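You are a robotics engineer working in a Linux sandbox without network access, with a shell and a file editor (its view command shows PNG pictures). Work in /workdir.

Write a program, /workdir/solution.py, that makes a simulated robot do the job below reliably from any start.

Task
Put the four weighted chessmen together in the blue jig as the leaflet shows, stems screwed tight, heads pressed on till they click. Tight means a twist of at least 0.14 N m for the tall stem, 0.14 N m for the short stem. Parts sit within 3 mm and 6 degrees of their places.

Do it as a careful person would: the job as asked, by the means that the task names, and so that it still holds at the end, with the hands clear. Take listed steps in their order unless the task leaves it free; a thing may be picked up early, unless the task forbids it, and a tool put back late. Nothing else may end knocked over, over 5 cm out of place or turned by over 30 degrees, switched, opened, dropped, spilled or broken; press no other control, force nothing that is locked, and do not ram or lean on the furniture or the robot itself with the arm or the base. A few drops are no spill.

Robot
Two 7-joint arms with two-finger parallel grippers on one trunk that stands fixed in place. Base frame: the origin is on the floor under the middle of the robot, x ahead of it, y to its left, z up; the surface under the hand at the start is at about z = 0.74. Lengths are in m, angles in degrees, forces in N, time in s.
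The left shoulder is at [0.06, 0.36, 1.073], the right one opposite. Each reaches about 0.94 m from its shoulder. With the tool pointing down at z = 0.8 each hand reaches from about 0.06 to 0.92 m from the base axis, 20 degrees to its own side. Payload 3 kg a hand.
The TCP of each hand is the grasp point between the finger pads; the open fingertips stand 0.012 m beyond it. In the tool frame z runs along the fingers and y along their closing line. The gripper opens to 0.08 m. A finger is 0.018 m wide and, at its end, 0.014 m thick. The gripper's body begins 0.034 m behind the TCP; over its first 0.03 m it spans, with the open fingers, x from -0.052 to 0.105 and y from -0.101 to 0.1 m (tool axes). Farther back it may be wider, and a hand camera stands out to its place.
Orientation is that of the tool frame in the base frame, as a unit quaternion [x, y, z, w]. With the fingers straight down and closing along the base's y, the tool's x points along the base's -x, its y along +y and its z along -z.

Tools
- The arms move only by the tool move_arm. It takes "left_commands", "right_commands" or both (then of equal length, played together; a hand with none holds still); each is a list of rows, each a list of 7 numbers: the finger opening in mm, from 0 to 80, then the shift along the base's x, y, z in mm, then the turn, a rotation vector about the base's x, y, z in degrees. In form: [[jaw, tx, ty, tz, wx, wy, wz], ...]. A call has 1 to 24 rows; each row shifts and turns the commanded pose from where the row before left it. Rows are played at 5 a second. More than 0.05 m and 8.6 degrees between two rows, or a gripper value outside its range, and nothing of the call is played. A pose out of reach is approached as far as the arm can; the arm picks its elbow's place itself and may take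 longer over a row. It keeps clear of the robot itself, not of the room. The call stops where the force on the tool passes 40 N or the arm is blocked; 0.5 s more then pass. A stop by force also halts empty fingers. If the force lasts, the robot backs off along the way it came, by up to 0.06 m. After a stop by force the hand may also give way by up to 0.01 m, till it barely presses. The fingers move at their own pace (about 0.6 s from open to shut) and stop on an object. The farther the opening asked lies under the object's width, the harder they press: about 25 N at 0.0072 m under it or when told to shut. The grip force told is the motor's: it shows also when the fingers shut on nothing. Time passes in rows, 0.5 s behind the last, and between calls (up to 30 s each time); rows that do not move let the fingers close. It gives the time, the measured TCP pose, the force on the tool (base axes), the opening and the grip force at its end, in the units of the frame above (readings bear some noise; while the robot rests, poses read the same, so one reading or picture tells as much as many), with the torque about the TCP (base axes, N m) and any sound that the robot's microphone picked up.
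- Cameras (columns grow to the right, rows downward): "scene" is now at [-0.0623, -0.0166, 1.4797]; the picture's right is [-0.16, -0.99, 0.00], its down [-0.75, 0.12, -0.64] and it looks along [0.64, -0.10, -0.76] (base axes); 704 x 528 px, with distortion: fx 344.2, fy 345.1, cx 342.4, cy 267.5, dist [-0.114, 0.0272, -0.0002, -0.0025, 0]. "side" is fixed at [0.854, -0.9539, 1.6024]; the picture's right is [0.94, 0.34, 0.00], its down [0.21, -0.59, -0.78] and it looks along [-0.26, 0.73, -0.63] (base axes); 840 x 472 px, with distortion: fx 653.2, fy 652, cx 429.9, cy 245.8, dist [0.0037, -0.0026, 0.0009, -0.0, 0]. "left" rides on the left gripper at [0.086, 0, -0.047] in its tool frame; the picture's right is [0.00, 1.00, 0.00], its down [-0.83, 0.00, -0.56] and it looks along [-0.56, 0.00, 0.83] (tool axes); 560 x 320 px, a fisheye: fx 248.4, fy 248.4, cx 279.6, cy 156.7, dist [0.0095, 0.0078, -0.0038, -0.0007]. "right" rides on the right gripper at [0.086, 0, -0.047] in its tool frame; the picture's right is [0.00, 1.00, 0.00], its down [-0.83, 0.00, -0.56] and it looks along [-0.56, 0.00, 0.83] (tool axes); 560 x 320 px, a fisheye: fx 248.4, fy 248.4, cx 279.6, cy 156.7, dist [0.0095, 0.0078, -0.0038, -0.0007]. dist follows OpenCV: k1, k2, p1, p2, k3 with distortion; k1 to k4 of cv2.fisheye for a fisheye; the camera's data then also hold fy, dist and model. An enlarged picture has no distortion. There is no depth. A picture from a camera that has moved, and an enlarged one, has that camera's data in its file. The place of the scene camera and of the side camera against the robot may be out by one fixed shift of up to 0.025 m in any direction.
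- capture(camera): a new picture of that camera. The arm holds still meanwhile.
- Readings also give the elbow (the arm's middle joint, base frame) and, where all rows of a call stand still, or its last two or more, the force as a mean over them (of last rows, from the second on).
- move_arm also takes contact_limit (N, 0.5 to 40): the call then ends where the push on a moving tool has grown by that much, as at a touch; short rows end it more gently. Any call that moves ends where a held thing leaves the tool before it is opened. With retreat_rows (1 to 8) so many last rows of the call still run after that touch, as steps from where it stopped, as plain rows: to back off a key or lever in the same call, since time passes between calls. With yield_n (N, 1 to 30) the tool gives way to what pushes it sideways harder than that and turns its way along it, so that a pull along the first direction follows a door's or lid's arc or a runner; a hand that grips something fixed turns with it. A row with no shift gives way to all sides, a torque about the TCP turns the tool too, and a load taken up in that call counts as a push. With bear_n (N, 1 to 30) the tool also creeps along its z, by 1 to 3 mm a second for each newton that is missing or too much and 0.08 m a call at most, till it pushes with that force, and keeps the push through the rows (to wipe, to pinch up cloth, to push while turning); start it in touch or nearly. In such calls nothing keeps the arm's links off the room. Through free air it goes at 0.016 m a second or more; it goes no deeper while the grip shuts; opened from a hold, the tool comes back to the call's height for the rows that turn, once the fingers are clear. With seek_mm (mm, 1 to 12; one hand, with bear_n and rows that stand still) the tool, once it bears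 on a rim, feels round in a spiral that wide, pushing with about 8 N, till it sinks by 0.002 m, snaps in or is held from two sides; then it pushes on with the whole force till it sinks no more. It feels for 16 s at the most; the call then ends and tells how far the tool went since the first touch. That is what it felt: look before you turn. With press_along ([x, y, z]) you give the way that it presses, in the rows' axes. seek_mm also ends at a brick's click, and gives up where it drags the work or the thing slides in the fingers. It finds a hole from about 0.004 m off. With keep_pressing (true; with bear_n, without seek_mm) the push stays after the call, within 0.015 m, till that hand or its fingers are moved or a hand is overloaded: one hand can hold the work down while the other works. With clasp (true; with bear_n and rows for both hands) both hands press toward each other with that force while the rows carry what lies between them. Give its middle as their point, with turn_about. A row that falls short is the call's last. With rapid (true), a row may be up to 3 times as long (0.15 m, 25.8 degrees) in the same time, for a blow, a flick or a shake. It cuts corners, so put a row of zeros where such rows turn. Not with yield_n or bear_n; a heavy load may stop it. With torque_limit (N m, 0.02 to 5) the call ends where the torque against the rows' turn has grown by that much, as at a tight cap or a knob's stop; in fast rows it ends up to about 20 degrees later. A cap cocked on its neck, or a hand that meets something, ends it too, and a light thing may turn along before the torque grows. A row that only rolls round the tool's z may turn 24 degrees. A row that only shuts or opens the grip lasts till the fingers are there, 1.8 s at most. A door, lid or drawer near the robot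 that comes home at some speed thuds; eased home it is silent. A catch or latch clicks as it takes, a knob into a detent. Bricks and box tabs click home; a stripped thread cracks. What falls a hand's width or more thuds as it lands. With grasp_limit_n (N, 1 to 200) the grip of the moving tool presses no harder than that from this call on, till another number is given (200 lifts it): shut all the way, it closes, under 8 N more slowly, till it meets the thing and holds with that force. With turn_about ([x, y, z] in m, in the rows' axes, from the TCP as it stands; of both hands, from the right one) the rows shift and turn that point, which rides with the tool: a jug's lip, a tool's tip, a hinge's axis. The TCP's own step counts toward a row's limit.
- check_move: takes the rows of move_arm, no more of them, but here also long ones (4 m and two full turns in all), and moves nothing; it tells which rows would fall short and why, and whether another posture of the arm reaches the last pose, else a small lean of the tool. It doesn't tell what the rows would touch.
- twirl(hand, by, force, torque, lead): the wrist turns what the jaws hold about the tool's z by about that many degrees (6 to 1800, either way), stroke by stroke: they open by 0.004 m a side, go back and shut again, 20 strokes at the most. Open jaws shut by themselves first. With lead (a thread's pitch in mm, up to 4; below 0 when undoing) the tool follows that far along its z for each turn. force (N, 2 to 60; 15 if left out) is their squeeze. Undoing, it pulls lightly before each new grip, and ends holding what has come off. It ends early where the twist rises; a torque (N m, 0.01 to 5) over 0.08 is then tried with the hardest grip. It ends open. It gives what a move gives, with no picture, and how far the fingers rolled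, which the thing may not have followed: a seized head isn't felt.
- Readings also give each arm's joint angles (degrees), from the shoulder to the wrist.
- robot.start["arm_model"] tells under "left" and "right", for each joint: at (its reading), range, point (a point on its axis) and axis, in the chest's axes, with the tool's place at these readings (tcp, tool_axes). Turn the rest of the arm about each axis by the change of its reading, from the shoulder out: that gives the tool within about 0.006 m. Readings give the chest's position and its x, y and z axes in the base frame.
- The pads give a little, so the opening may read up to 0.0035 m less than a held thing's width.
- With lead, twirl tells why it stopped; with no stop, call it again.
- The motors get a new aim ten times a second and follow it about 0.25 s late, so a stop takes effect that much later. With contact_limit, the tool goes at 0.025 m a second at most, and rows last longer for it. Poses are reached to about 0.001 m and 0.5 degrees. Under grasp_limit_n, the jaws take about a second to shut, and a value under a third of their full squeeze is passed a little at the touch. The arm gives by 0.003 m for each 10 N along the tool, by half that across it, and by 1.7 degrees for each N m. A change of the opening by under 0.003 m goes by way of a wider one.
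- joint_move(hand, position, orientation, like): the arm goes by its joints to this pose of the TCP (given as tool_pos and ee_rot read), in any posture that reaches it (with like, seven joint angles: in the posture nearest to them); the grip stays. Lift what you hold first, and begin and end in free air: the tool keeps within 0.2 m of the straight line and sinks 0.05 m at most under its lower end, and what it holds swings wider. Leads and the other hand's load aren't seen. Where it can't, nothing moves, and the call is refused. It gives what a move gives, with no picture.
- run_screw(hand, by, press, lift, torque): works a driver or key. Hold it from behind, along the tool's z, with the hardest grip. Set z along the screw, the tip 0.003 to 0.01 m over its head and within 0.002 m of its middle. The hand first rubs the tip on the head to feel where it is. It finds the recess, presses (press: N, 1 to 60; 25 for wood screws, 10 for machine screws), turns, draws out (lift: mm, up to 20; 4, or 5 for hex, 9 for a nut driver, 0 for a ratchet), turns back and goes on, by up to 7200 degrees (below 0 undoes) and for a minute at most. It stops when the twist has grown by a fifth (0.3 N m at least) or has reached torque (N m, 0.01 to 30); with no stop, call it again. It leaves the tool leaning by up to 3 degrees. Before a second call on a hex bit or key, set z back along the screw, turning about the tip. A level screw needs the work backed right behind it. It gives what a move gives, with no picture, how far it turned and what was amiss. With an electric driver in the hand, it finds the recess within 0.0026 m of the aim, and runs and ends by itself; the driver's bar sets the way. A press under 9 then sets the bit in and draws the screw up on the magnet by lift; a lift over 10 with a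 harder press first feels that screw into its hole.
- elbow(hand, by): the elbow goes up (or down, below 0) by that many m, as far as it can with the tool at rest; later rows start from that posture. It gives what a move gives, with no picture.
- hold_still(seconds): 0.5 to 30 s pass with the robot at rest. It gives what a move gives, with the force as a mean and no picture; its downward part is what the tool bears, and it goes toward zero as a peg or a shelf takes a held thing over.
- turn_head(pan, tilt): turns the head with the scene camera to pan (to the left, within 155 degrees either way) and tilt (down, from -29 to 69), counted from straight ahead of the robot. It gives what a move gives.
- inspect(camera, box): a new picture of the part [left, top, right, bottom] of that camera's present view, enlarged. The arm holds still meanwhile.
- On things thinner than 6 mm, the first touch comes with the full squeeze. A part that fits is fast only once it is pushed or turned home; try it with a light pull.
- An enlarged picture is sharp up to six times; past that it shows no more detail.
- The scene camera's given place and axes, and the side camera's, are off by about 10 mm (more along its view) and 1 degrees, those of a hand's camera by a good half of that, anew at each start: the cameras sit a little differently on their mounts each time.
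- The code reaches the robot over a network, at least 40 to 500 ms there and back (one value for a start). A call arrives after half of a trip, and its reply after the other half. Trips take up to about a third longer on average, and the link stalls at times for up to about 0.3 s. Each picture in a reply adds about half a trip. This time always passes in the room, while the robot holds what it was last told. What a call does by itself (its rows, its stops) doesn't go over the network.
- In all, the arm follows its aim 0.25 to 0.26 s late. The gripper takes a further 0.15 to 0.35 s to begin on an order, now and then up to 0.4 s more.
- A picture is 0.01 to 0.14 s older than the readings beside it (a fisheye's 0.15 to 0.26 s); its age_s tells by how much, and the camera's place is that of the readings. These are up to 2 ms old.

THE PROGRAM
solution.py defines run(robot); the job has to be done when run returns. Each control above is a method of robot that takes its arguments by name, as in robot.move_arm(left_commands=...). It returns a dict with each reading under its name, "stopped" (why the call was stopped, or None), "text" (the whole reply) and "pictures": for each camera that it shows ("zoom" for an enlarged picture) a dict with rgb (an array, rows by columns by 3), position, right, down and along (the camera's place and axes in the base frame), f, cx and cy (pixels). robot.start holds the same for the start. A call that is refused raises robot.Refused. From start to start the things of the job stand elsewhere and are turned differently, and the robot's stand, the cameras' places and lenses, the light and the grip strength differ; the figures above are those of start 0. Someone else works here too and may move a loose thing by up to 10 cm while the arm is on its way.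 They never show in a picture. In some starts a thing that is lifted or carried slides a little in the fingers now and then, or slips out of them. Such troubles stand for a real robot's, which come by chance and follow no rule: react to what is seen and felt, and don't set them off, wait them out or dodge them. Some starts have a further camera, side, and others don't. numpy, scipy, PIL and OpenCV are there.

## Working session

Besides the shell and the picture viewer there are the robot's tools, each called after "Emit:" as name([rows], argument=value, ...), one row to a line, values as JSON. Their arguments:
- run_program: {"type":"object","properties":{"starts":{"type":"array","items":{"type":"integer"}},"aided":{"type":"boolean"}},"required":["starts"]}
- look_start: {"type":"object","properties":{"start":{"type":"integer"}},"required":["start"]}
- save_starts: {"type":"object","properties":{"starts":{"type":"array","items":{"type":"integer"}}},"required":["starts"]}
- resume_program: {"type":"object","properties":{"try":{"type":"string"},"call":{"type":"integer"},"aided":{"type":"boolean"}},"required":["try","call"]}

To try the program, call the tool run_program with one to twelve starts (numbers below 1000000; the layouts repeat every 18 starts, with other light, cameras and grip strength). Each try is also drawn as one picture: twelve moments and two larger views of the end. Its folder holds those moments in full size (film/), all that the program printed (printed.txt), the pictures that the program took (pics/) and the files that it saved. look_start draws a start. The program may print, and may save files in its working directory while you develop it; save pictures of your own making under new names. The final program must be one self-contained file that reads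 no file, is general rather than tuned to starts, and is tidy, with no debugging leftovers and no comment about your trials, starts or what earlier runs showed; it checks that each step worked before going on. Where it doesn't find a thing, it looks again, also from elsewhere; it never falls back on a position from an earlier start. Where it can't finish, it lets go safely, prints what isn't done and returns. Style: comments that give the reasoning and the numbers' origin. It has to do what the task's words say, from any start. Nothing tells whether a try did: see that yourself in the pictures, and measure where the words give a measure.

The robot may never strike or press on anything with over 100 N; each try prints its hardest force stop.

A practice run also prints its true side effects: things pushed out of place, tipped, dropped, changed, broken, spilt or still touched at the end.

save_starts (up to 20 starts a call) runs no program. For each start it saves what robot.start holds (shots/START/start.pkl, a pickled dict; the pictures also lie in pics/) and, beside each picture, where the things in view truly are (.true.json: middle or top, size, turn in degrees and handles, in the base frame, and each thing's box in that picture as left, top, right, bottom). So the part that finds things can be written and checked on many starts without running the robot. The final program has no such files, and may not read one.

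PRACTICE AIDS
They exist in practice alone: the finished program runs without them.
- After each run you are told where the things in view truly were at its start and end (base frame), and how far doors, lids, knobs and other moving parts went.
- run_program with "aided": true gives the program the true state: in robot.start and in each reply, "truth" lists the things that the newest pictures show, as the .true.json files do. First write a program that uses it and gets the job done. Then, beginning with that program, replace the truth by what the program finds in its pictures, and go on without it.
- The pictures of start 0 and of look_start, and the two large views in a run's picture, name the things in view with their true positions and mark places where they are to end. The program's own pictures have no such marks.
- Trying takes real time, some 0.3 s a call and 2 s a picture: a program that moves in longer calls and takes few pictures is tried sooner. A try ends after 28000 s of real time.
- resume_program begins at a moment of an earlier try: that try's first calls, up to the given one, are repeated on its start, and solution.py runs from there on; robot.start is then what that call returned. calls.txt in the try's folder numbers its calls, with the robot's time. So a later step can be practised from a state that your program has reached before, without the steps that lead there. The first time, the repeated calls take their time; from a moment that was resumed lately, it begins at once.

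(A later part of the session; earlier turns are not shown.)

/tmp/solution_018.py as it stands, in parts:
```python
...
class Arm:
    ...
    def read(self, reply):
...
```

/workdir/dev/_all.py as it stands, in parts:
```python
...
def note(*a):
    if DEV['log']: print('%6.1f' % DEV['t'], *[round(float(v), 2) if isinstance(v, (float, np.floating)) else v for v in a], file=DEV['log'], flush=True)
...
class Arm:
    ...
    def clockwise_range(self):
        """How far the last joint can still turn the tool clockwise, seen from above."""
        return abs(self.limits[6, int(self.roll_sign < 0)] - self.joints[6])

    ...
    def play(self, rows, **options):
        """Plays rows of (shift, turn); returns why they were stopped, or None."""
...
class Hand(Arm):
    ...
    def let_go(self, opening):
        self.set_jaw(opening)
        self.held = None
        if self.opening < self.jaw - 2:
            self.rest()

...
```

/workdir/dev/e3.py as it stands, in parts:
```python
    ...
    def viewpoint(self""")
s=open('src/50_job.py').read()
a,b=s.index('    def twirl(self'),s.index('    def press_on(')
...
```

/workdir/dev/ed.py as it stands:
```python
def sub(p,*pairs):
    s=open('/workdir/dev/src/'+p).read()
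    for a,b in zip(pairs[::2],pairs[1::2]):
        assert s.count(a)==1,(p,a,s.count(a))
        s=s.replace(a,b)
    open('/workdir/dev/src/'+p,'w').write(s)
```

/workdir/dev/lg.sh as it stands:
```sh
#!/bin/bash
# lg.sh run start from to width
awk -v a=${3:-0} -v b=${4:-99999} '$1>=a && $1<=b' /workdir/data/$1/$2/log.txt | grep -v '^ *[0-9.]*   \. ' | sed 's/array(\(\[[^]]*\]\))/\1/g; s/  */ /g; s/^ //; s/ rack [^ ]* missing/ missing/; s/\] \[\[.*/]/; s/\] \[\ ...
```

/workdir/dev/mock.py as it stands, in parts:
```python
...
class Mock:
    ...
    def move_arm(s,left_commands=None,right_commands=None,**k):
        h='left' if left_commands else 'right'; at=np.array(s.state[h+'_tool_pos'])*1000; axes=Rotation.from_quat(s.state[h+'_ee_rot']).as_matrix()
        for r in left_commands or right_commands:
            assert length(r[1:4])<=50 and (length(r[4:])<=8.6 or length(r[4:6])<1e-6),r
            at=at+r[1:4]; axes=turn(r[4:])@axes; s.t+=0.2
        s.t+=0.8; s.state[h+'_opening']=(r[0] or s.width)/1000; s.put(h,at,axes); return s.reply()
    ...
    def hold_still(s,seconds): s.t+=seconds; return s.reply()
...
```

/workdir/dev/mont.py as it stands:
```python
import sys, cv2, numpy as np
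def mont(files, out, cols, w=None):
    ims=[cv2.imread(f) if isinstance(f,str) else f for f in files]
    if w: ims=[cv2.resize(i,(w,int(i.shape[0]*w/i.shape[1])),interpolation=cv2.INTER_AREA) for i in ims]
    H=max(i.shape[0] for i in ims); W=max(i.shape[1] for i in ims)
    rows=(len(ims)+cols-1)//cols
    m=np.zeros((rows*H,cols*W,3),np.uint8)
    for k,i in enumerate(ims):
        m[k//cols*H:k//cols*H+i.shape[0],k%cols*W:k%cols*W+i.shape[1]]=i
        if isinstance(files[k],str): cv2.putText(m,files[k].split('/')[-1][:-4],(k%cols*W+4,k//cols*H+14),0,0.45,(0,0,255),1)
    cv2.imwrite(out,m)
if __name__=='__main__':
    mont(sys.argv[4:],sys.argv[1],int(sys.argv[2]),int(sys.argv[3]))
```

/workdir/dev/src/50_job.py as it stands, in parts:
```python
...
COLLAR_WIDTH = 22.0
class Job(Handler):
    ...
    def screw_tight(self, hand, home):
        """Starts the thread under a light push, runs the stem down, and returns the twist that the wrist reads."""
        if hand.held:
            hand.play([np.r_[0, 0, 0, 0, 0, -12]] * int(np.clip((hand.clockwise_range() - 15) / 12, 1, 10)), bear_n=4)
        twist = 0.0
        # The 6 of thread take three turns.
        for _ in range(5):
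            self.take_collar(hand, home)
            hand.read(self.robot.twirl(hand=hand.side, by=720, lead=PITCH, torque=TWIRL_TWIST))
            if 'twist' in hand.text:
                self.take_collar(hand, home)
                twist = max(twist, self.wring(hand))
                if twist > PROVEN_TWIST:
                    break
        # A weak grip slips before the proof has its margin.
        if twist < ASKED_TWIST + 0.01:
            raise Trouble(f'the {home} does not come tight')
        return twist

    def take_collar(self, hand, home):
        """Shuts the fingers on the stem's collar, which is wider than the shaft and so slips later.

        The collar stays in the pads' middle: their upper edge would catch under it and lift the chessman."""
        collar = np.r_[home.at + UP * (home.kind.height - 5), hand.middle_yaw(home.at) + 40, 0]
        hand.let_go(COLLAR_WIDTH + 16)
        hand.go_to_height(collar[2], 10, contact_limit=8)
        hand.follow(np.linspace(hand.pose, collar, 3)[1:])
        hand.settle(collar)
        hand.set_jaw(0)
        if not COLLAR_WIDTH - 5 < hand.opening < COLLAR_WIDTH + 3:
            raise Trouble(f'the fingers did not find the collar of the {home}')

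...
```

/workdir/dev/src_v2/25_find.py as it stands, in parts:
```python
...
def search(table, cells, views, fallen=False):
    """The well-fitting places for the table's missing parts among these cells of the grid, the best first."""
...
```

```bash
cd /workdir; cat > /tmp/tb.py <<'EOF'
import numpy as np
def run(robot):
    def show(tag, r):
        print(tag, np.round(np.array(r['right_tool_pos'])*1000,1), 'F', r['right_wrist_force'], 'T', r['right_wrist_torque'], 'o', r['right_opening'], r.get('stopped'))
    def mv(tag, jaw, rows, **o):
        r = robot.move_arm(right_commands=[[jaw, *map(float,row)] for row in rows], **o); show(tag, r); return r
    def pic(s=1.0):
        show('rest', robot.hold_still(seconds=s)); robot.inspect(camera='right', box=[180,120,380,320])
    Z=[0]*6
    X=np.r_[np.cos(np.radians(-15)),np.sin(np.radians(-15)),0,0,0,0]; Y=np.r_[-X[1],X[0],0,0,0,0]; U=np.r_[0,0,1,0,0,0]
EOF
cat /tmp/tb.py > solution.py; cat >> solution.py <<'EOF'
    mv('open', 30, [Z]); pic(); pic(15)
    mv('shut', 0, [Z]); mv('bear', 0, [Z]*10, bear_n=25); mv('open', 30, [Z]); pic()
    mv('x', 30, [X*3]*2); pic()
    mv('x', 30, [-X*3]*4); pic()
    mv('x', 30, [X*3]*2); pic()
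EOF
```

```text
(no output)
```

Emit:
resume_program(try="018_start113", call=679)

```text
start 113: the program ran to its end; ended at 1206 s after 19 calls; force stops 0; side effects: wm king stem is still touched; picture: runs/022_start113/film.png
truly, at the start (base frame, m): large foot middle [0.752, 0.318, 0.757], turned 5.0 degrees; large steel weight middle [0.765, -0.112, 0.745], turned -110.0 degrees; large foot middle [0.498, 0.177, 0.757], turned -171.0 degrees; large steel weight middle [0.448, 0.102, 0.745], turned -9.0 degrees; small foot middle [0.683, 0.246, 0.757], turned 169.0 degrees; small steel weight middle [0.687, 0.315, 0.745], turned 14.0 degrees; small foot middle [0.684, 0.062, 0.757], turned 172.0 degrees; small steel weight middle [0.733, 0.142, 0.745], turned -120.0 degrees; tall stem middle [0.536, -0.332, 0.78], turned -14.0 degrees; king head middle [0.453, -0.181, 0.763], turned 83.0 degrees; tall stem middle [0.7, -0.311, 0.78], turned -114.0 degrees; queen head middle [0.427, -0.081, 0.756], turned -70.0 degrees; short stem middle [0.448, 0.001, 0.77], turned 106.0 degrees; bishop head middle [0.569, -0.387, 0.756], turned 177.0 degrees; short stem middle [0.718, -0.385, 0.77], turned -62.0 degrees; rook head middle [0.508, 0.021, 0.754], turned 137.0 degrees
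truly, at the end (base frame, m): large foot middle [0.593, 0.015, 0.766], turned -30.0 degrees; large foot middle [0.594, -0.062, 0.765], turned -150.0 degrees; small foot middle [0.594, -0.138, 0.765], turned 149.0 degrees; small foot middle [0.594, -0.214, 0.765], turned 148.0 degrees; tall stem middle [0.591, 0.015, 0.809], turned -139.0 degrees; king head middle [0.453, -0.181, 0.763], turned 83.0 degrees; tall stem middle [0.594, -0.062, 0.802], turned 123.0 degrees; queen head middle [0.427, -0.081, 0.756], turned -70.0 degrees; short stem middle [0.594, -0.138, 0.792], turned 53.0 degrees; bishop head middle [0.569, -0.387, 0.756], turned 177.0 degrees; short stem middle [0.594, -0.214, 0.792], turned -119.0 degrees; rook head middle [0.508, 0.021, 0.754], turned 137.0 degrees; head board middle [0.709, -0.1, 0.747], turned -90.0 degrees; leaflet middle [0.943, -0.162, 0.873], turned -92.0 degrees
open [594.5  15.  828.4] F [-0.2, 0.7, 2.3] T [0.06, 0.0, -0.04] o 0.0299 None
rest [594.5  14.9 828.4] F [-0.9, 0.6, 1.8] T [0.02, -0.03, -0.01] o 0.0299 None
rest [594.5  14.9 828.4] F [0.0, -0.1, 3.5] T [0.05, -0.02, -0.01] o 0.0299 None
shut [594.3  14.8 827.3] F [-0.8, 0.4, 0.0] T [-0.03, 0.03, -0.01] o 0.0142 None
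bear [595.3  16.3 826.8] F [-8.7, -4.2, 25.0] T [-0.12, 0.21, 0.01] o 0.0142 None
open [595.4  16.5 828.6] F [-0.7, -0.4, 2.7] T [0.04, -0.02, 0.02] o 0.03 None
rest [595.4  16.5 828.6] F [-1.3, -0.3, 2.0] T [0.05, -0.01, 0.01] o 0.03 None
x [599.6  13.2 814.3] F [-1.5, 0.1, 2.6] T [0.03, -0.01, 0.04] o 0.0301 None
rest [599.8  13.1 814.4] F [-1.0, -0.2, 2.2] T [-0.01, -0.02, -0.02] o 0.0301 None
x [590.5  16.1 816.1] F [0.2, -0.5, 4.0] T [0.03, 0.01, -0.01] o 0.0301 None
rest [590.5  16.1 816. ] F [1.0, -0.2, 3.5] T [0.04, 0.03, 0.0] o 0.0301 None
x [594.6  14.7 815. ] F [0.6, -0.2, 2.9] T [0.04, 0.02, -0.02] o 0.0301 None
rest [594.7  14.7 815. ] F [0.3, -1.1, 2.8] T [0.05, 0.04, 0.04] o 0.0301 None
```

```bash
cd /workdir; python3 dev/mont.py /tmp/m.png 6 280 $(ls runs/022_start113/pics/*zoom.png | sort -t/ -k4 -n | tail -6)
```

```text
(no output)
```

View /tmp/m.png

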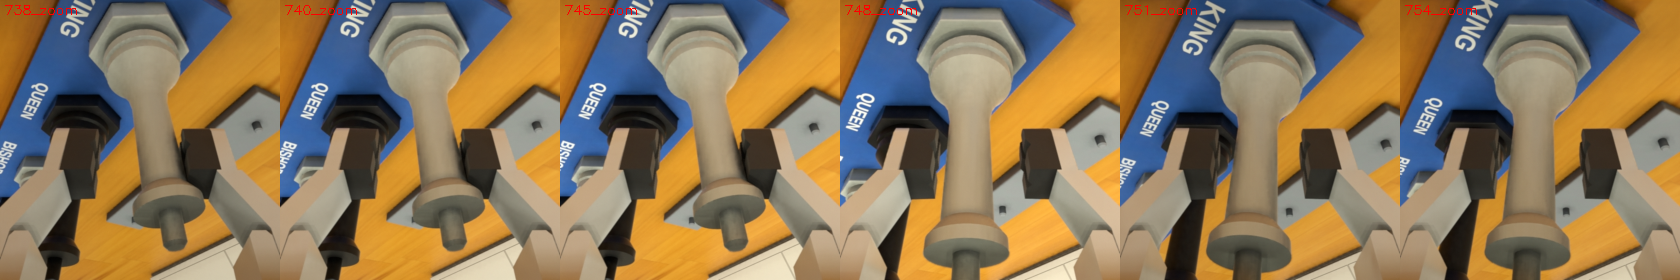

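```bash
cd /workdir; rm -rf runs/022_start113/pics; cat /tmp/tb.py > solution.py; cat >> solution.py <<'EOF'
    mv('open', 30, [Z]); pic()
    mv('x', 30, [X*3]*2); pic()
    mv('x', 30, [-X*3]*4); pic()
    mv('x', 30, [X*3]*2); pic()
    mv('down', 30, [-U*2]*3); pic()
    mv('down', 30, [-U*2]*2); pic()
EOF
```

```text
(no output)
```

Emit:
resume_program(try="018_start113", call=679)

```text
start 113: the program ran to its end; ended at 1189 s after 18 calls; force stops 0; side effects: none; picture: runs/023_start113/film.png
truly, at the start (base frame, m): large foot middle [0.752, 0.318, 0.757], turned 5.0 degrees; large steel weight middle [0.765, -0.112, 0.745], turned -110.0 degrees; large foot middle [0.498, 0.177, 0.757], turned -171.0 degrees; large steel weight middle [0.448, 0.102, 0.745], turned -9.0 degrees; small foot middle [0.683, 0.246, 0.757], turned 169.0 degrees; small steel weight middle [0.687, 0.315, 0.745], turned 14.0 degrees; small foot middle [0.684, 0.062, 0.757], turned 172.0 degrees; small steel weight middle [0.733, 0.142, 0.745], turned -120.0 degrees; tall stem middle [0.536, -0.332, 0.78], turned -14.0 degrees; king head middle [0.453, -0.181, 0.763], turned 83.0 degrees; tall stem middle [0.7, -0.311, 0.78], turned -114.0 degrees; queen head middle [0.427, -0.081, 0.756], turned -70.0 degrees; short stem middle [0.448, 0.001, 0.77], turned 106.0 degrees; bishop head middle [0.569, -0.387, 0.756], turned 177.0 degrees; short stem middle [0.718, -0.385, 0.77], turned -62.0 degrees; rook head middle [0.508, 0.021, 0.754], turned 137.0 degrees
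truly, at the end (base frame, m): large foot middle [0.594, 0.015, 0.765], turned -30.0 degrees; large foot middle [0.594, -0.062, 0.765], turned -150.0 degrees; small foot middle [0.594, -0.138, 0.765], turned 149.0 degrees; small foot middle [0.594, -0.214, 0.765], turned 148.0 degrees; tall stem middle [0.594, 0.015, 0.808], turned -139.0 degrees; king head middle [0.453, -0.181, 0.763], turned 83.0 degrees; tall stem middle [0.594, -0.062, 0.802], turned 123.0 degrees; queen head middle [0.427, -0.081, 0.756], turned -70.0 degrees; short stem middle [0.594, -0.138, 0.792], turned 53.0 degrees; bishop head middle [0.569, -0.387, 0.756], turned 177.0 degrees; short stem middle [0.594, -0.214, 0.792], turned -119.0 degrees; rook head middle [0.508, 0.021, 0.754], turned 137.0 degrees; head board middle [0.709, -0.1, 0.747], turned -90.0 degrees; leaflet middle [0.943, -0.162, 0.873], turned -92.0 degrees
open [594.5  15.  828.4] F [-0.2, 0.7, 2.3] T [0.06, 0.0, -0.04] o 0.0299 None
rest [594.5  14.9 828.4] F [-0.9, 0.6, 1.8] T [0.02, -0.03, -0.01] o 0.0299 None
x [599.9  13.7 828.3] F [-0.5, -0.9, 5.9] T [0.09, -0.05, -0.01] o 0.0299 None
rest [599.8  12.9 825.4] F [-0.4, 0.5, 0.1] T [-0.02, 0.01, 0.03] o 0.0302 None
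x [588.8  16.5 825.4] F [-1.1, 1.0, -0.2] T [0.02, 0.04, -0.01] o 0.0302 None
rest [588.8  16.3 825.1] F [0.3, 0.5, -0.1] T [0.01, 0.0, 0.01] o 0.0302 None
x [594.3  14.4 825.2] F [-0.5, 0.2, 0.3] T [0.01, 0.02, 0.01] o 0.0302 None
rest [594.2  14.3 825.2] F [-0.2, 0.8, 0.2] T [0.0, 0.01, 0.0] o 0.0302 None
down [594.5  14.5 819.6] F [-0.7, -0.8, 0.4] T [0.03, 0.01, -0.01] o 0.0302 None
rest [594.4  14.4 819.6] F [0.6, -0.4, -0.2] T [0.01, -0.02, -0.03] o 0.0302 None
down [593.5  14.4 815.4] F [-0.6, -0.2, 0.1] T [0.0, -0.01, 0.02] o 0.0302 None
rest [593.9  14.3 815.6] F [0.0, -0.1, 0.5] T [-0.01, -0.01, -0.01] o 0.0302 None
```

```bash
cd /workdir; python3 dev/mont.py /tmp/m.png 6 280 $(ls runs/023_start113/pics/*zoom.png | sort -t/ -k4 -n | tail -6)
```

```text
(no output)
```

View /tmp/m.png

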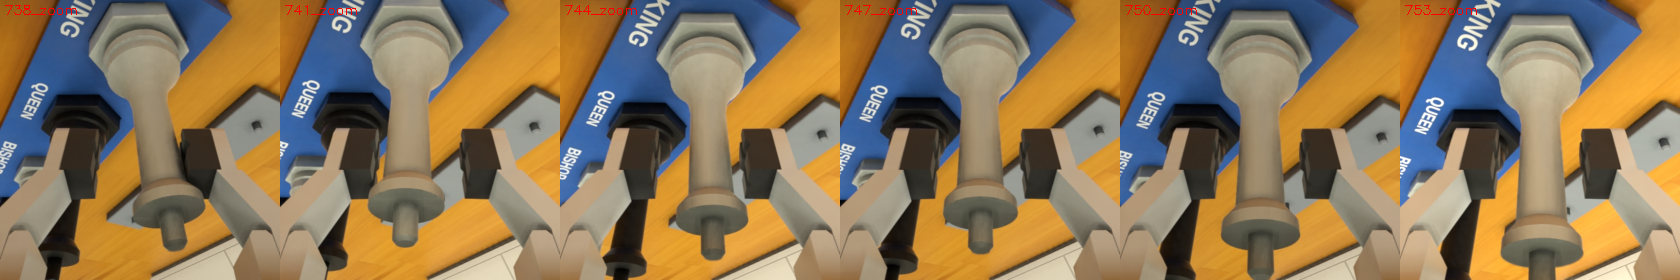

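```bash
cd /workdir; rm -rf runs/023_start113/pics; cat /tmp/tb.py > solution.py; cat >> solution.py <<'EOF'
    from scipy.spatial.transform import Rotation
    r = robot.start
    if Rotation.from_quat(r['right_ee_rot']).as_matrix()[1,1] < 0.5:
        r = mv('turn', 0, [[0,0,0,0,0,-12]]*10, bear_n=4)
    X = np.r_[Rotation.from_quat(r['right_ee_rot']).as_matrix()[:,0],0,0,0]
    mv('open', 30, [Z]); pic()
    r = mv('sink', 30, [-2*U]+[Z]*3); pic()
    for swing in (3,4,5):
        if r['right_wrist_force'][2] < 2: break
        r = mv('rock', 30, [X*swing*s for s in (1,1,0,0,-1,-1,-1,-1,0,0,1,1,0,0,0)]); pic()
    mv('open', 38, [Z]); mv('up', 38, [U*6]*3); pic()
EOF
```

```text
(no output)
```

Emit:
resume_program(try="018_start113", call=679)

```text
start 113: the program ran to its end; ended at 1186 s after 13 calls; force stops 0; side effects: none; picture: runs/024_start113/film.png
truly, at the start (base frame, m): large foot middle [0.752, 0.318, 0.757], turned 5.0 degrees; large steel weight middle [0.765, -0.112, 0.745], turned -110.0 degrees; large foot middle [0.498, 0.177, 0.757], turned -171.0 degrees; large steel weight middle [0.448, 0.102, 0.745], turned -9.0 degrees; small foot middle [0.683, 0.246, 0.757], turned 169.0 degrees; small steel weight middle [0.687, 0.315, 0.745], turned 14.0 degrees; small foot middle [0.684, 0.062, 0.757], turned 172.0 degrees; small steel weight middle [0.733, 0.142, 0.745], turned -120.0 degrees; tall stem middle [0.536, -0.332, 0.78], turned -14.0 degrees; king head middle [0.453, -0.181, 0.763], turned 83.0 degrees; tall stem middle [0.7, -0.311, 0.78], turned -114.0 degrees; queen head middle [0.427, -0.081, 0.756], turned -70.0 degrees; short stem middle [0.448, 0.001, 0.77], turned 106.0 degrees; bishop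 head middle [0.569, -0.387, 0.756], turned 177.0 degrees; short stem middle [0.718, -0.385, 0.77], turned -62.0 degrees; rook head middle [0.508, 0.021, 0.754], turned 137.0 degrees
truly, at the end (base frame, m): large foot middle [0.594, 0.014, 0.765], turned -30.0 degrees; large foot middle [0.594, -0.062, 0.765], turned -150.0 degrees; small foot middle [0.594, -0.138, 0.765], turned 149.0 degrees; small foot middle [0.594, -0.214, 0.765], turned 148.0 degrees; tall stem middle [0.594, 0.014, 0.808], turned -139.0 degrees; king head middle [0.453, -0.181, 0.763], turned 83.0 degrees; tall stem middle [0.594, -0.062, 0.802], turned 123.0 degrees; queen head middle [0.427, -0.081, 0.756], turned -70.0 degrees; short stem middle [0.594, -0.138, 0.792], turned 53.0 degrees; bishop head middle [0.569, -0.387, 0.756], turned 177.0 degrees; short stem middle [0.594, -0.214, 0.792], turned -119.0 degrees; rook head middle [0.508, 0.021, 0.754], turned 137.0 degrees; head board middle [0.709, -0.1, 0.747], turned -90.0 degrees; leaflet middle [0.943, -0.162, 0.873], turned -92.0 degrees
open [594.5  14.8 828.4] F [-0.2, 0.7, 2.3] T [0.06, 0.0, -0.04] o 0.0299 None
rest [594.5  14.8 828.4] F [-0.8, 0.6, 1.8] T [0.02, -0.03, -0.01] o 0.0299 None
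sink [595.1  15.7 828.3] F [-1.1, 0.0, 8.6] T [0.09, -0.12, -0.02] o 0.0299 None
rest [595.1  15.7 828.3] F [-0.8, -0.2, 9.1] T [0.1, -0.09, 0.02] o 0.0299 None
rock [593.9  15.  823.5] F [0.5, 1.0, -0.3] T [-0.02, 0.03, 0.0] o 0.0302 None
rest [594.   15.  823.5] F [0.0, 0.1, -0.1] T [-0.02, 0.0, 0.01] o 0.0302 None
open [593.9  15.  823.5] F [-1.1, -0.1, 0.3] T [0.0, -0.01, 0.04] o 0.0382 None
up [594.4  14.1 841.8] F [-0.1, 0.8, -0.4] T [-0.01, 0.0, 0.0] o 0.0382 None
rest [594.4  14.1 841.8] F [0.4, 0.7, 0.3] T [0.0, -0.01, 0.02] o 0.0382 None
```

Emit:
resume_program(try="018_start113", call=678)

```text
start 113: the program ran to its end; ended at 1187 s after 14 calls; force stops 0; side effects: none; picture: runs/025_start113/film.png
truly, at the start (base frame, m): large foot middle [0.752, 0.318, 0.757], turned 5.0 degrees; large steel weight middle [0.765, -0.112, 0.745], turned -110.0 degrees; large foot middle [0.498, 0.177, 0.757], turned -171.0 degrees; large steel weight middle [0.448, 0.102, 0.745], turned -9.0 degrees; small foot middle [0.683, 0.246, 0.757], turned 169.0 degrees; small steel weight middle [0.687, 0.315, 0.745], turned 14.0 degrees; small foot middle [0.684, 0.062, 0.757], turned 172.0 degrees; small steel weight middle [0.733, 0.142, 0.745], turned -120.0 degrees; tall stem middle [0.536, -0.332, 0.78], turned -14.0 degrees; king head middle [0.453, -0.181, 0.763], turned 83.0 degrees; tall stem middle [0.7, -0.311, 0.78], turned -114.0 degrees; queen head middle [0.427, -0.081, 0.756], turned -70.0 degrees; short stem middle [0.448, 0.001, 0.77], turned 106.0 degrees; bishop head middle [0.569, -0.387, 0.756], turned 177.0 degrees; short stem middle [0.718, -0.385, 0.77], turned -62.0 degrees; rook head middle [0.508, 0.021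, 0.754], turned 137.0 degrees
truly, at the end (base frame, m): large foot middle [0.594, 0.014, 0.765], turned -30.0 degrees; large steel weight middle [0.594, -0.062, 0.767], turned -112.0 degrees; large foot middle [0.594, -0.062, 0.765], turned -150.0 degrees; large steel weight middle [0.594, 0.014, 0.767], turned -11.0 degrees; small foot middle [0.594, -0.138, 0.765], turned 149.0 degrees; small steel weight middle [0.594, -0.137, 0.767], turned 4.0 degrees; small foot middle [0.594, -0.214, 0.765], turned 148.0 degrees; small steel weight middle [0.594, -0.213, 0.767], turned -123.0 degrees; tall stem middle [0.594, 0.014, 0.808], turned -139.0 degrees; king head middle [0.453, -0.181, 0.763], turned 83.0 degrees; tall stem middle [0.594, -0.062, 0.802], turned 123.0 degrees; queen head middle [0.427, -0.081, 0.756], turned -70.0 degrees; short stem middle [0.594, -0.138, 0.792], turned 53.0 degrees; bishop head middle [0.569, -0.387, 0.756], turned 177.0 degrees; short stem middle [0.594, -0.214, 0.792], turned -119.0 degrees; rook head middle [0.508, 0.021, 0.754], turned 137.0 degrees
turn [594.5  14.6 827. ] F [-1.5, 0.0, 3.2] T [0.09, 0.02, -0.01] o 0.0141 None
open [594.6  14.6 828.2] F [-1.0, -0.2, 3.2] T [0.04, -0.05, 0.01] o 0.0299 None
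rest [594.6  14.6 828.2] F [-0.1, -0.3, 1.9] T [0.05, -0.06, -0.01] o 0.0299 None
sink [595.2  15.5 828. ] F [-1.7, 0.2, 9.3] T [0.07, -0.1, 0.04] o 0.03 None
rest [595.2  15.4 828. ] F [-1.6, 0.4, 8.8] T [0.04, -0.08, 0.0] o 0.03 None
rock [594.2  15.  823.2] F [0.2, 0.0, 0.1] T [0.04, -0.02, 0.0] o 0.0302 None
rest [594.1  15.  823.2] F [0.4, 0.2, -0.3] T [-0.03, -0.01, -0.03] o 0.0302 None
open [594.1  15.  823.2] F [-0.2, -0.3, -0.1] T [-0.03, 0.03, -0.01] o 0.0379 None
up [594.1  14.  841.6] F [-0.1, 0.3, -0.4] T [0.01, 0.0, 0.02] o 0.0379 None
rest [594.1  14.5 841.5] F [0.6, 0.2, -0.5] T [-0.01, 0.0, 0.0] o 0.0379 None
```

```bash
cd /workdir; python3 dev/mont.py /tmp/m.png 4 280 $(ls runs/024_start113/pics/*zoom.png | sort -t/ -k4 -n | tail -4) $(ls runs/025_start113/pics/*zoom.png | sort -t/ -k4 -n | tail -4)
```

```text
(no output)
```

View /tmp/m.png

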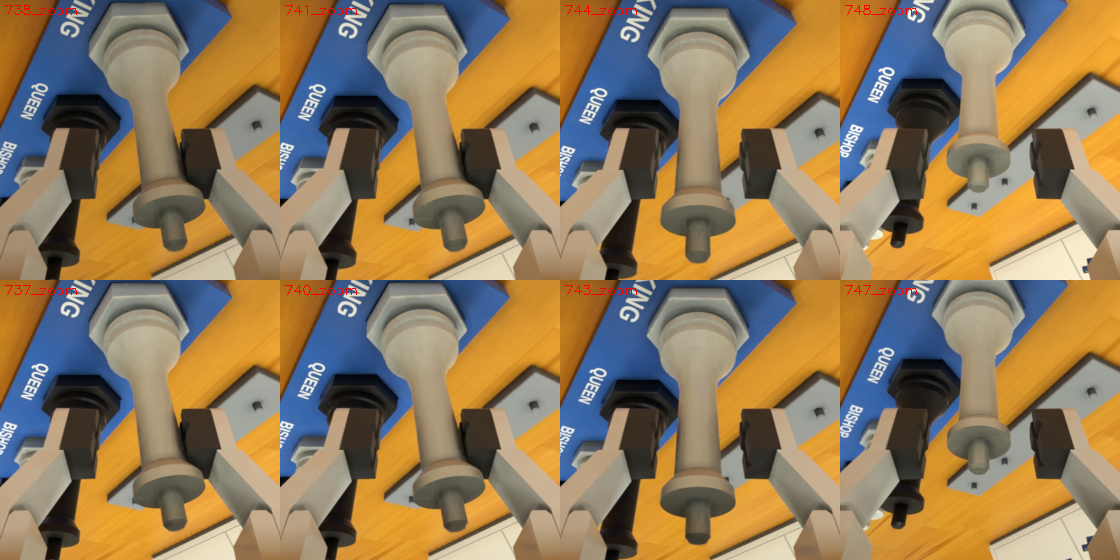

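```bash
cd /workdir; rm -rf runs/02[45]_start113/pics; cp /tmp/solution_018.py solution.py; python3 - <<'EOF'
import re,glob
import numpy as np
for f in sorted(glob.glob('data/018/*/log.txt')):
    L=open(f).read().split('\n'); out=[]
    for i,l in enumerate(L):
        if re.search(r'gripped .*stem',l):
            j=next((j for j in range(i,min(len(L),i+60)) if 'touched at' in L[j]),None)
            if j is None: continue
            k=next(k for k in range(j+1,j+30) if ' o 3' in L[k])
            z=lambda s: float(re.search(r'\[([^\]]*)\]',s).group(1).split()[2])
            jig=float(re.search(r'jig \[([^\]]*)\]',[x for x in L if ' jig [' in x][-1]).group(1).split()[2])
            out.append('%s %.1f>%.1f'%('T' if 'tall' in l else 's', z(L[k-1])-jig-28, z(L[k])-jig-28))
    print(f[5:-8],out)
EOF
```

```text
018/109 ['s 37.6>37.7', 's 37.3>37.4', 'T 52.4>52.4', 'T 52.4>51.6']
018/110 ['s 39.4>39.3', 's 37.4>37.4', 'T 52.2>52.3', 'T 53.3>53.4']
018/112 ['s 37.4>37.5', 's 37.3>37.4', 'T 52.5>50.5', 'T 53.0>51.5']
018/113 ['s 37.1>37.2', 's 37.4>37.4', 'T 53.0>53.0', 'T 57.7>59.0']
018/118 ['s 37.2>37.3', 's 38.2>38.2', 'T 52.5>52.6', 'T 53.2>51.1']
018/120 ['s 37.7>37.6', 's 37.2>37.3', 'T 53.0>52.9', 'T 53.0>52.9', 'T 52.8>52.9']
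018/124 ['s 38.9>39.0', 's 38.2>38.2', 'T 58.1>56.9', 'T 52.9>52.9']
018/125 ['s 37.3>36.0', 's 37.8>35.9', 'T 52.4>52.5', 'T 52.8>50.7']
```

```bash
cd /workdir/dev; cat ed.py; python3 - <<'EOF'
from ed import sub
sub('50_job.py','''int(np.clip((hand.clockwise_range() - 15) / 12, 1, 10)), bear_n=4)
''','''int(np.clip((hand.clockwise_range() - 15) / 12, 1, 10)), bear_n=4)
            self.let_go_of_stem(hand)
''','''    def take_collar(self, hand, home):
''','''    def let_go_of_stem(self, hand):
        """A pad can catch under the collar and keep hold as the fingers open; rising, it would lift the chessman.

        A caught stem stops the hand from sinking, with 5 N or more. Rocking it on its foot frees it."""
        hand.let_go(COLLAR_WIDTH + 8)
        hand.play([np.r_[0, 0, -1, 0, 0, 0]] + [np.zeros(6)] * 3)
        for step in (3, 4, 5):
            note('caught?', hand.force[2])  # DEV
            if hand.force[2] < 2.5:
                return
            ways = (1, 1, 0, 0, -1, -1, -1, -1, 0, 0, 1, 1, 0, 0, 0)
            hand.play([np.r_[way * step * hand.axes[:, 0], 0, 0, 0] for way in ways])

    def take_collar(self, hand, home):
''')
EOF
cd ..; dev/lg.sh 018 118 0 260 220 | head -30; grep -n TROUBLE data/018/{109,110,112,118,120,124,125}/log.txt | cut -c1-200
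```

```text
def sub(p,*pairs):
    s=open('/workdir/dev/src/'+p).read()
    for a,b in zip(pairs[::2],pairs[1::2]):
        assert s.count(a)==1,(p,a,s.count(a))
        s=s.replace(a,b)
    open('/workdir/dev/src/'+p,'w').write(s)
151.5 jig [594.5 67. 740.7] 90.11 0.43 {'scene': [-5.7, 3.1, 7.9, -0.4, 0.9, -0.4], 'left': [ 7.5, 6.1, 8.4, 0. , -0. , 0.7], 'right': [-8. , 4.7, -0.7, 0. , -0.2, -0.2]}
151.5 TROUBLE () the cameras do not agree on the jig
data/018/109/log.txt:144: 277.4 TROUBLE ('bishop', 0) the white small foot is not where it was seen
data/018/112/log.txt:341: 588.0 TROUBLE ('queen', 1) the fingers did not find the steel large weight
data/018/118/log.txt:71: 151.5 TROUBLE () the cameras do not agree on the jig
data/018/124/log.txt:126: 280.4 TROUBLE ('rook', 0) the black small foot has slipped out of the fingers
data/018/124/log.txt:212: 512.8 TROUBLE ('rook', 0) there is no room to put the black small foot down
data/018/124/log.txt:355: 876.3 TROUBLE ('rook', 0) the black small foot is not where it was seen
data/018/125/log.txt:341: 548.5 TROUBLE ('king', 1) the fingers did not find the steel large weight
```

```bash
cd /workdir; cat dev/src/25_find.py dev/src/27_table.py
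```

```text
def not_bare(views, jig, height):
    """The grid's cells at that height where the views agree that they see neither wood nor jig."""
    seen, bare = np.zeros(GRID.shape[:2]), np.zeros(GRID.shape[:2])
    by_jig = (abs(jig.local(GRID)[..., :2]) < [210, 90]).all(-1)
    for view in views:
        pixels = view.project(GRID + UP * (jig.at[2] + height))
        warmth, light = view.lookup('warmth', pixels), view.lookup('black', pixels)
        seen += ~np.isnan(warmth)
        # Black parts mirror the wood's colour, but far darker.
        bare += (warmth > 0.6 * view.wood[0]) & (light > 0.5 * view.wood[1]) | (warmth < -0.25) & by_jig
    return cv2.morphologyEx(((seen > 0) & (bare <= 0.2 * seen)).astype(np.uint8), cv2.MORPH_OPEN, disc(6))


def best_views(views, point, count=5):
    """The sharpest views of a point, each from a different place."""
    chosen = []
    for view in sorted(views, key=lambda v: (not v.shows(point, 40), -v.sharpness(point))):
        if len(chosen) < count and view.shows(point, 12) and all(length(view.eye - v.eye) > 5 for v in chosen):
            chosen.append(view)
    return chosen


def colours_inside(thing, views):
    """Warmth and brightness, as shares of the wood's, of points just inside the thing's outline."""
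    colours = [np.zeros((0, 2))]
    for view in views:
        points, normals = outline_of(thing, view, 3.0)
        colours.append(np.c_[view.sample('warmth', points - 3 * normals),
                             view.sample('black', points - 3 * normals)] / view.wood)
    colours = np.vstack(colours)
    return colours[~np.isnan(colours).any(1)].T


def tone_fits(thing, views):
    """Black parts show 0.14 to 0.35 of the wood's brightness and white ones over 0.75; only black ones, which
    mirror the table, come near its warmth."""
    warmth, light = colours_inside(thing, views)
    if len(light) == 0:
        return False
    if thing.tone == 'black':
        return np.median(light) < 0.5
    return -0.4 < np.median(warmth) < 0.65 and (thing.tone == 'steel' or np.median(light) > 0.5)


def has_gone(thing, view):
    """Whether the view shows bare wood where the thing should be. What hides it doesn't look like wood."""
    if not view.shows(thing.centre, 30):
        return False
    warmth, light = colours_inside(thing, [view])
    return len(light) > 5 and np.mean((warmth > 0.75) & (light > 0.6)) > 0.85


def best_place(kind, tones, axes, centres, views, greys=False, leeway=1.5):
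    """For each tone, the thing at that of the centres where its outline meets the most contrast."""
    middle = centres.mean(0)
    thing = Thing(kind, None, middle - axes[:, 2] * kind.middle, axes)
    contrast = np.zeros((len(tones), len(centres)))
    for view in views:
        points, normals = outline_of(thing, view, max(3.0, kind.radius / 10))
        moved = (view.project(centres) - view.project(middle))[:, None]
        inside, outside = (view.project(points + side * normals) + moved for side in (-leeway, leeway))
        for i, tone in enumerate(tones):
            rise = np.nan_to_num(view.contrast(tone, inside, outside, greys))
            contrast[i] += np.clip(rise / 60, 0, 1).mean(1) / len(views)
    return [Thing(kind, tone, thing.at + centres[row.argmax()] - middle, axes, row.max())
            for tone, row in zip(tones, contrast)]


def patches(cells):
    """The places of the cells in each connected patch; long patches come in pieces of 70 mm at most."""
    count, labels = cv2.connectedComponents(cells)
    for label in range(1, count):
        spots = GRID[labels == label][:, :2]
        size = np.ptp(spots, axis=0) + 1
        piece = (spots - spots.min(0)) // (size / np.ceil(size / 70))
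        for index in np.unique(piece, axis=0):
            yield spots[(piece == index).all(1)]


def best_first(things):
    return sorted(things, key=lambda thing: -thing.score)


def search_flat(table, spots, views, fallen=False):
    """The best fits at these spots for the missing parts, standing or fallen over on level ground."""
    wanted, floors, guesses = table.missing(), table.floor_at(spots), []
    seeing = best_views(views, np.r_[spots.mean(0), floors.min() + 15])
    for kind in dict.fromkeys(kind for kind, _ in wanted) if seeing else ():
        tones = sorted({tone for k, tone in wanted if k is kind})
        tried = [guess for axes in (kind.fallen_axes() if fallen else kind.upright_axes())
                 for guess in best_place(kind, tones, axes, np.c_[spots, floors + kind.rest_height(axes)],
                                         seeing[:4], greys=table.among_greys(spots.mean(0)))]
        for tone in tones:
            guesses += best_first(guess for guess in tried if guess.tone == tone)[:1 + fallen]
    guesses = [guess for guess in best_first(guesses) if guess.score > 0.3 and tone_fits(guess, seeing)]
    found = []
    for guess in guesses[:3]:
        slack = [3, 3, 1.5, 8, 8, 20] if fallen else [3, 3, 0.7, 0.3, 0.3, 20 if guess.kind.period else 0.1]
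        found.append(table.grounded(fit(guess, seeing, slack, greys=table.among_greys(guess.centre))))
    return found


def search_askew(table, spots, views):
    """The best fits at these spots for the missing parts, turned any way and resting on whatever is there."""
    relief, found = table.relief(), []
    seeing = best_views(views, np.r_[spots.mean(0), table.level + 15])
    for kind, tone in dict.fromkeys(table.missing()) if seeing else ():
        skin, guesses = thin_out(kind.skin, 5) - UP * kind.middle, []
        for axes in kind.any_axes():
            points = skin @ axes.T
            heights = (relief[cell_of(spots[:, None] + points[:, :2])] - points[:, 2]).max(1)
            guesses += best_place(kind, [tone], axes, np.c_[spots, heights], seeing[:3],
                                  greys=table.among_greys(spots.mean(0)), leeway=3)
        found += [fit(guess, seeing, [3, 3, 3, 10, 10, 15], (6, 4, 2.5, 1.5, 1), greys=table.among_greys(guess.centre))
                  for guess in best_first(guesses)[:12]]
    for thing in found:
        thing.score -= 0.04  # what the greater freedom alone gains over a part that rests on level ground
    return [table.grounded(thing) for thing in found if tone_fits(thing, seeing)]


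# The right shape in the right pose fits with 0.5 to 0.9 of its outline. A like shape, or the right one in a
# wrong pose, reaches 0.55, and anything else 0.35. So a fair fit counts only when all poses have been tried.
CLEAR_FIT, FAIR_FIT, POOR_FIT = 0.6, 0.43, 0.36


class Table:
    """What is known of the table: the jig, the rack, the loose and the seated parts, and the furniture."""

    def __init__(self, jig):
        self.jig, self.rack, self.loose, self.unknown = jig, None, [], []
        self.seated = {name: [] for name in CHESSMEN}
        self.built_over = self.taken = self.clutter = np.zeros(GRID.shape[:2], np.uint8)
        self.furniture = np.zeros((0, 3))

    @property
    def level(self):
        return self.jig.at[2]

    def tone(self, name, stage):
        return 'steel' if CHESSMEN[name][2][stage].role == 'weight' else CHESSMEN[name][1]

    def home(self, name, stage):
        """A part as it sits in the finished chessman. The stem's hollow covers the weight and meets the foot."""
        along, _, kinds = CHESSMEN[name]
        height = POCKET_FLOOR + (0, 14, 14, 14 + kinds[2].height - 9)[stage]
        return Thing(kinds[stage], self.tone(name, stage), self.jig.place([along, 0, height]), self.jig.axes)

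    def unseated(self):
        return [(kinds[stage], self.tone(name, stage)) for name, (_, _, kinds) in CHESSMEN.items()
                for stage in range(len(self.seated[name]), 4)]

    def missing(self):
        wanted = self.unseated()
        for thing in self.loose:
            if (thing.kind, thing.tone) in wanted:
                wanted.remove((thing.kind, thing.tone))
        return wanted

    def floor_at(self, spots):
        """The height that a part would rest on at each of these places."""
        spots = np.c_[np.atleast_2d(spots)[:, :2], np.zeros(len(np.atleast_2d(spots)))]
        height = np.zeros(len(spots))
        if self.rack:
            height[(abs(self.rack.local(spots)[:, :2]) < RACK_PLATE.max(0)[:2]).all(1)] = RACK_PLATE[:, 2].max()
        local = self.jig.local(spots)[:, :2]
        height[((local > JIG.corners.min(0)[:2]) & (local < JIG.corners.max(0)[:2])).all(1)] = JIG.height
        for name, (along, _, kinds) in CHESSMEN.items():
            inside = np.hypot(local[:, 0] - along, local[:, 1]) < kinds[0].grip_width / 2
            height[inside] = POCKET_FLOOR + (14 if self.seated[name] else 0)
        return self.level + height

    def grounded(self, part):
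        """Pictures tell a part's distance poorly; what it rests on tells it well, unless it is perched higher."""
        gap = part.skin[:, 2].min() - self.floor_at(part.centre)[0]
        return Thing(part.kind, part.tone, part.at - UP * gap * (abs(gap) < 3), part.axes, part.score)

    def among_greys(self, spot, within=20):
        """Whether a part at that place is seen against the rack or a seated part, not against wood or jig alone."""
        near = [self.rack] * bool(self.rack) + [stack[0] for stack in self.seated.values() if stack]
        return any(np.linalg.norm(thing.skin[:, :2] - spot[:2], axis=1).min() < within for thing in near)

    def map_furniture(self, views, overview):
        """Whatever is far wider than a part is furniture: the leaflet, the spools and the table's edges."""
        taken = cv2.morphologyEx(not_bare(views, self.jig, 0), cv2.MORPH_CLOSE, disc(8))
        wide = cv2.morphologyEx(taken, cv2.MORPH_OPEN, disc(76))
        wide = cv2.morphologyEx(taken & cv2.dilate(wide, disc(40)), cv2.MORPH_OPEN, disc(32))
        behind = np.maximum.accumulate(wide * (GRID[..., 0] > self.jig.at[0] + 100), axis=0)
        self.built_over = wide | behind
        # The leaflet leans back by 25 to 30 degrees and is 290 high; the spools rise straight to 75.
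        height = np.minimum(np.cumsum(behind, axis=0) * CELL / math.tan(math.radians(22)) + 5, 290) * behind
        on_table = GRID + UP * self.level
        paper = ((overview.sample('warmth', on_table) < 0.35 * overview.wood[0])
                 & (overview.sample('black', on_table) > 0.8 * overview.wood[1])).astype(np.uint8)
        paper = cv2.dilate(cv2.morphologyEx(paper, cv2.MORPH_OPEN, disc(12)), disc(50))
        height = cv2.dilate(np.maximum(height, 75 * behind * (1 - paper)), np.ones((1, 13)))
        lower = cv2.erode(height, np.ones((5, 5)))
        self.furniture = np.vstack([on_table[::2, ::2][((height >= z) & (lower < z + 6))[::2, ::2]] + UP * z
                                    for z in range(2, 285, 6)])

    def find_rack(self, views):
        # Of what stands free on the table, only the rack is this long.
        bar = cv2.morphologyEx(self.taken, cv2.MORPH_OPEN, disc(24))
        count, labels, stats, _ = cv2.connectedComponentsWithStats(bar)
        found = []
        for label in range(1, count):
            centres = GRID[labels == label][::3] + UP * (self.level + RACK.middle)
            seeing = best_views(views, centres.mean(0))
            if stats[label, 2:4].max() * CELL > 150 and seeing:
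                guess = max((best_place(RACK, ['steel'], axes, centres, seeing)[0]
                             for axes in RACK.upright_axes()), key=lambda thing: thing.score)
                found.append(fit(guess, seeing, [5, 5, 0.1, 0.01, 0.01, 5]))
        self.rack = max((rack for rack in found if rack.score > 0.35), key=lambda rack: rack.score, default=self.rack)

    def clear_of_parts(self, spots):
        skin = np.vstack([thing.skin for thing in self.parts()] + [np.zeros((1, 3))])
        return cKDTree(skin[:, :2]).query(spots)[0] > 5

    def stray_cells(self):
        """The cells that are neither bare nor covered by a known part."""
        cells = self.taken.copy()
        cells[self.taken > 0] = self.clear_of_parts(GRID[self.taken > 0][:, :2])
        return cells

    def unexplained(self, width):
        """The stray patches at least that wide, while a part is missing."""
        cells = cv2.morphologyEx(self.stray_cells(), cv2.MORPH_OPEN, disc(width))
        return list(patches(cells)) if self.missing() else []

    def learn_clutter(self):
        """With all parts found, what else shows is no part: the rack, labels, screws, the furniture's fringes."""
        if not self.missing():
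            self.clutter = self.clutter | cv2.dilate(self.stray_cells(), disc(8))

    def may_be(self, thing, least):
        """Whether a fit scores at least so much, is of a missing part, and lies where there is room for it."""
        return (thing.score > least and (thing.kind, thing.tone) in self.missing()
                and thing.skin[:, 2].min() > self.level - 4 and not any(map(thing.overlaps, self.parts())))

    def accept(self, found, least):
        for thing in best_first(found):
            if self.may_be(thing, least):
                self.loose.append(thing)

    def take_stock(self, views):
        """Finds the rack and the parts that plainly stand upright in these views of the whole table."""
        taken = (not_bare(views, self.jig, 9) | not_bare(views, self.jig, 20)) & ~cv2.dilate(self.built_over, disc(14))
        self.taken = cv2.morphologyEx(taken, cv2.MORPH_CLOSE, disc(12)) & REACHED
        self.find_rack(views)
        found = [thing for spots in self.unexplained(6) for thing in search_flat(self, spots, views)]
        self.accept(found, CLEAR_FIT)
        return found

    def suspects(self, fits, near):
        """Where the missing parts may be, the likeliest place first: at a doubtful fit, in a patch that nothing
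        explains, else among the seated parts or the clutter. `near` is where the hand was at work, and each
        place's doubt counts like twice that many mm from there."""
        places = [(thing.centre[:2], -1000 * thing.score) for thing in fits if self.may_be(thing, FAIR_FIT)]
        for width, doubt in ((14, 0), (6, 100)):
            for spots in self.unexplained(width):
                harmless = max(self.clutter[cell_of(spots)].mean(), 0.7 * self.among_greys(spots.mean(0), 3))
                places.append((spots.mean(0), doubt + 220 * harmless))
        places += [(stack[0].at[:2], 150) for stack in self.seated.values() if stack]
        return [spot for spot, _ in sorted(places, key=lambda place: place[1] + length(place[0] - near[:2]) / 2)]

    def examine(self, spot, views):
        """Searches round a spot for the missing parts in any pose; returns the fits, also the doubtful ones."""
        spots = spot + block(np.arange(-40, 41, CELL), np.arange(-40, 41, CELL), [0])[:, :2]
        found = search_flat(self, spots, views)
        found += search_flat(self, spots[self.clear_of_parts(spots)], views, fallen=True)
        self.accept(found, CLEAR_FIT + 0.1)
        found += search_askew(self, spots.reshape(41, 41, 2)[::2, ::2].reshape(-1, 2), views)
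        self.accept([thing for thing in found if abs(thing.centre[:2] - spot).max() < 45], FAIR_FIT)
        return found

    def relief(self):
        """The height in each cell of the grid of what a dropped part may come to rest on."""
        height = self.floor_at(GRID.reshape(-1, 3)).reshape(GRID.shape[:2])
        points = np.vstack([thing.skin for thing in self.parts()] + [self.jig.place(JIG_TABS) - 4 * UP])
        np.maximum.at(height, cell_of(points), points[:, 2])
        return cv2.erode(cv2.dilate(height, np.ones((2, 2))), np.ones((3, 3)))

    def parts(self):
        return self.loose + [thing for stack in self.seated.values() for thing in stack]

    def obstacles(self, without=()):
        # A patch that isn't explained may be a part as high as a tall stem.
        unknown = [np.c_[patch, np.full(len(patch), self.level + TALL_STEM.height)] for patch in self.unknown]
        things = [thing.skin for thing in (self.jig, self.rack, *self.parts()) if thing and thing not in without]
        return np.vstack(things + unknown + [self.jig.place(JIG_TABS), self.furniture])
```

```bash
cd /workdir; grep -h " jig \[" data/01[3-8]/*/log.txt | sed 's/array(\(\[[^]]*\]\))/\1/g; s/  */ /g' | awk '{for(i=1;i<=NF;i++) if ($i ~ /^\{/) {printf "%s ", $(i-1)}}'; echo; grep " jig \[" data/018/118/log.txt | sed 's/array(\(\[[^]]*\]\))/\1/g; s/  */ /g'; python3 dev/mont.py /tmp/m.png 3 560 $(ls data/018/118/pics/*{left,right}.png | awk -F/ '{print $NF" "$0}' | sort -n | awk '{print $2}' | sed -n '8,10p;22,24p')
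```

```text
0.92 0.88 0.93 0.91 0.89 0.91 0.94 0.93 0.9 0.92 0.92 0.91 0.91 0.9 0.9 0.92 0.93 0.92 0.93 0.88 0.9 0.92 0.9 0.93 0.93 0.91 0.9 0.92 0.92 0.89 0.92 0.88 0.43 0.9 0.92 0.89 0.91 
 151.5 jig [594.5 67. 740.7] 90.11 0.43 {'scene': [-5.7, 3.1, 7.9, -0.4, 0.9, -0.4], 'left': [ 7.5, 6.1, 8.4, 0. , -0. , 0.7], 'right': [-8. , 4.7, -0.7, 0. , -0.2, -0.2]}
 305.3 jig [594.6 50.5 740.8] 90.19 0.9 {'scene': [ 9.4, 4.3, 7.3, -0.3, 1. , -0.4], 'left': [ 7. , 6. , 8.3, -0. , 0.1, 0.6], 'right': [-7.9, 4.8, -0.5, 0. , -0.2, -0.2]}
```

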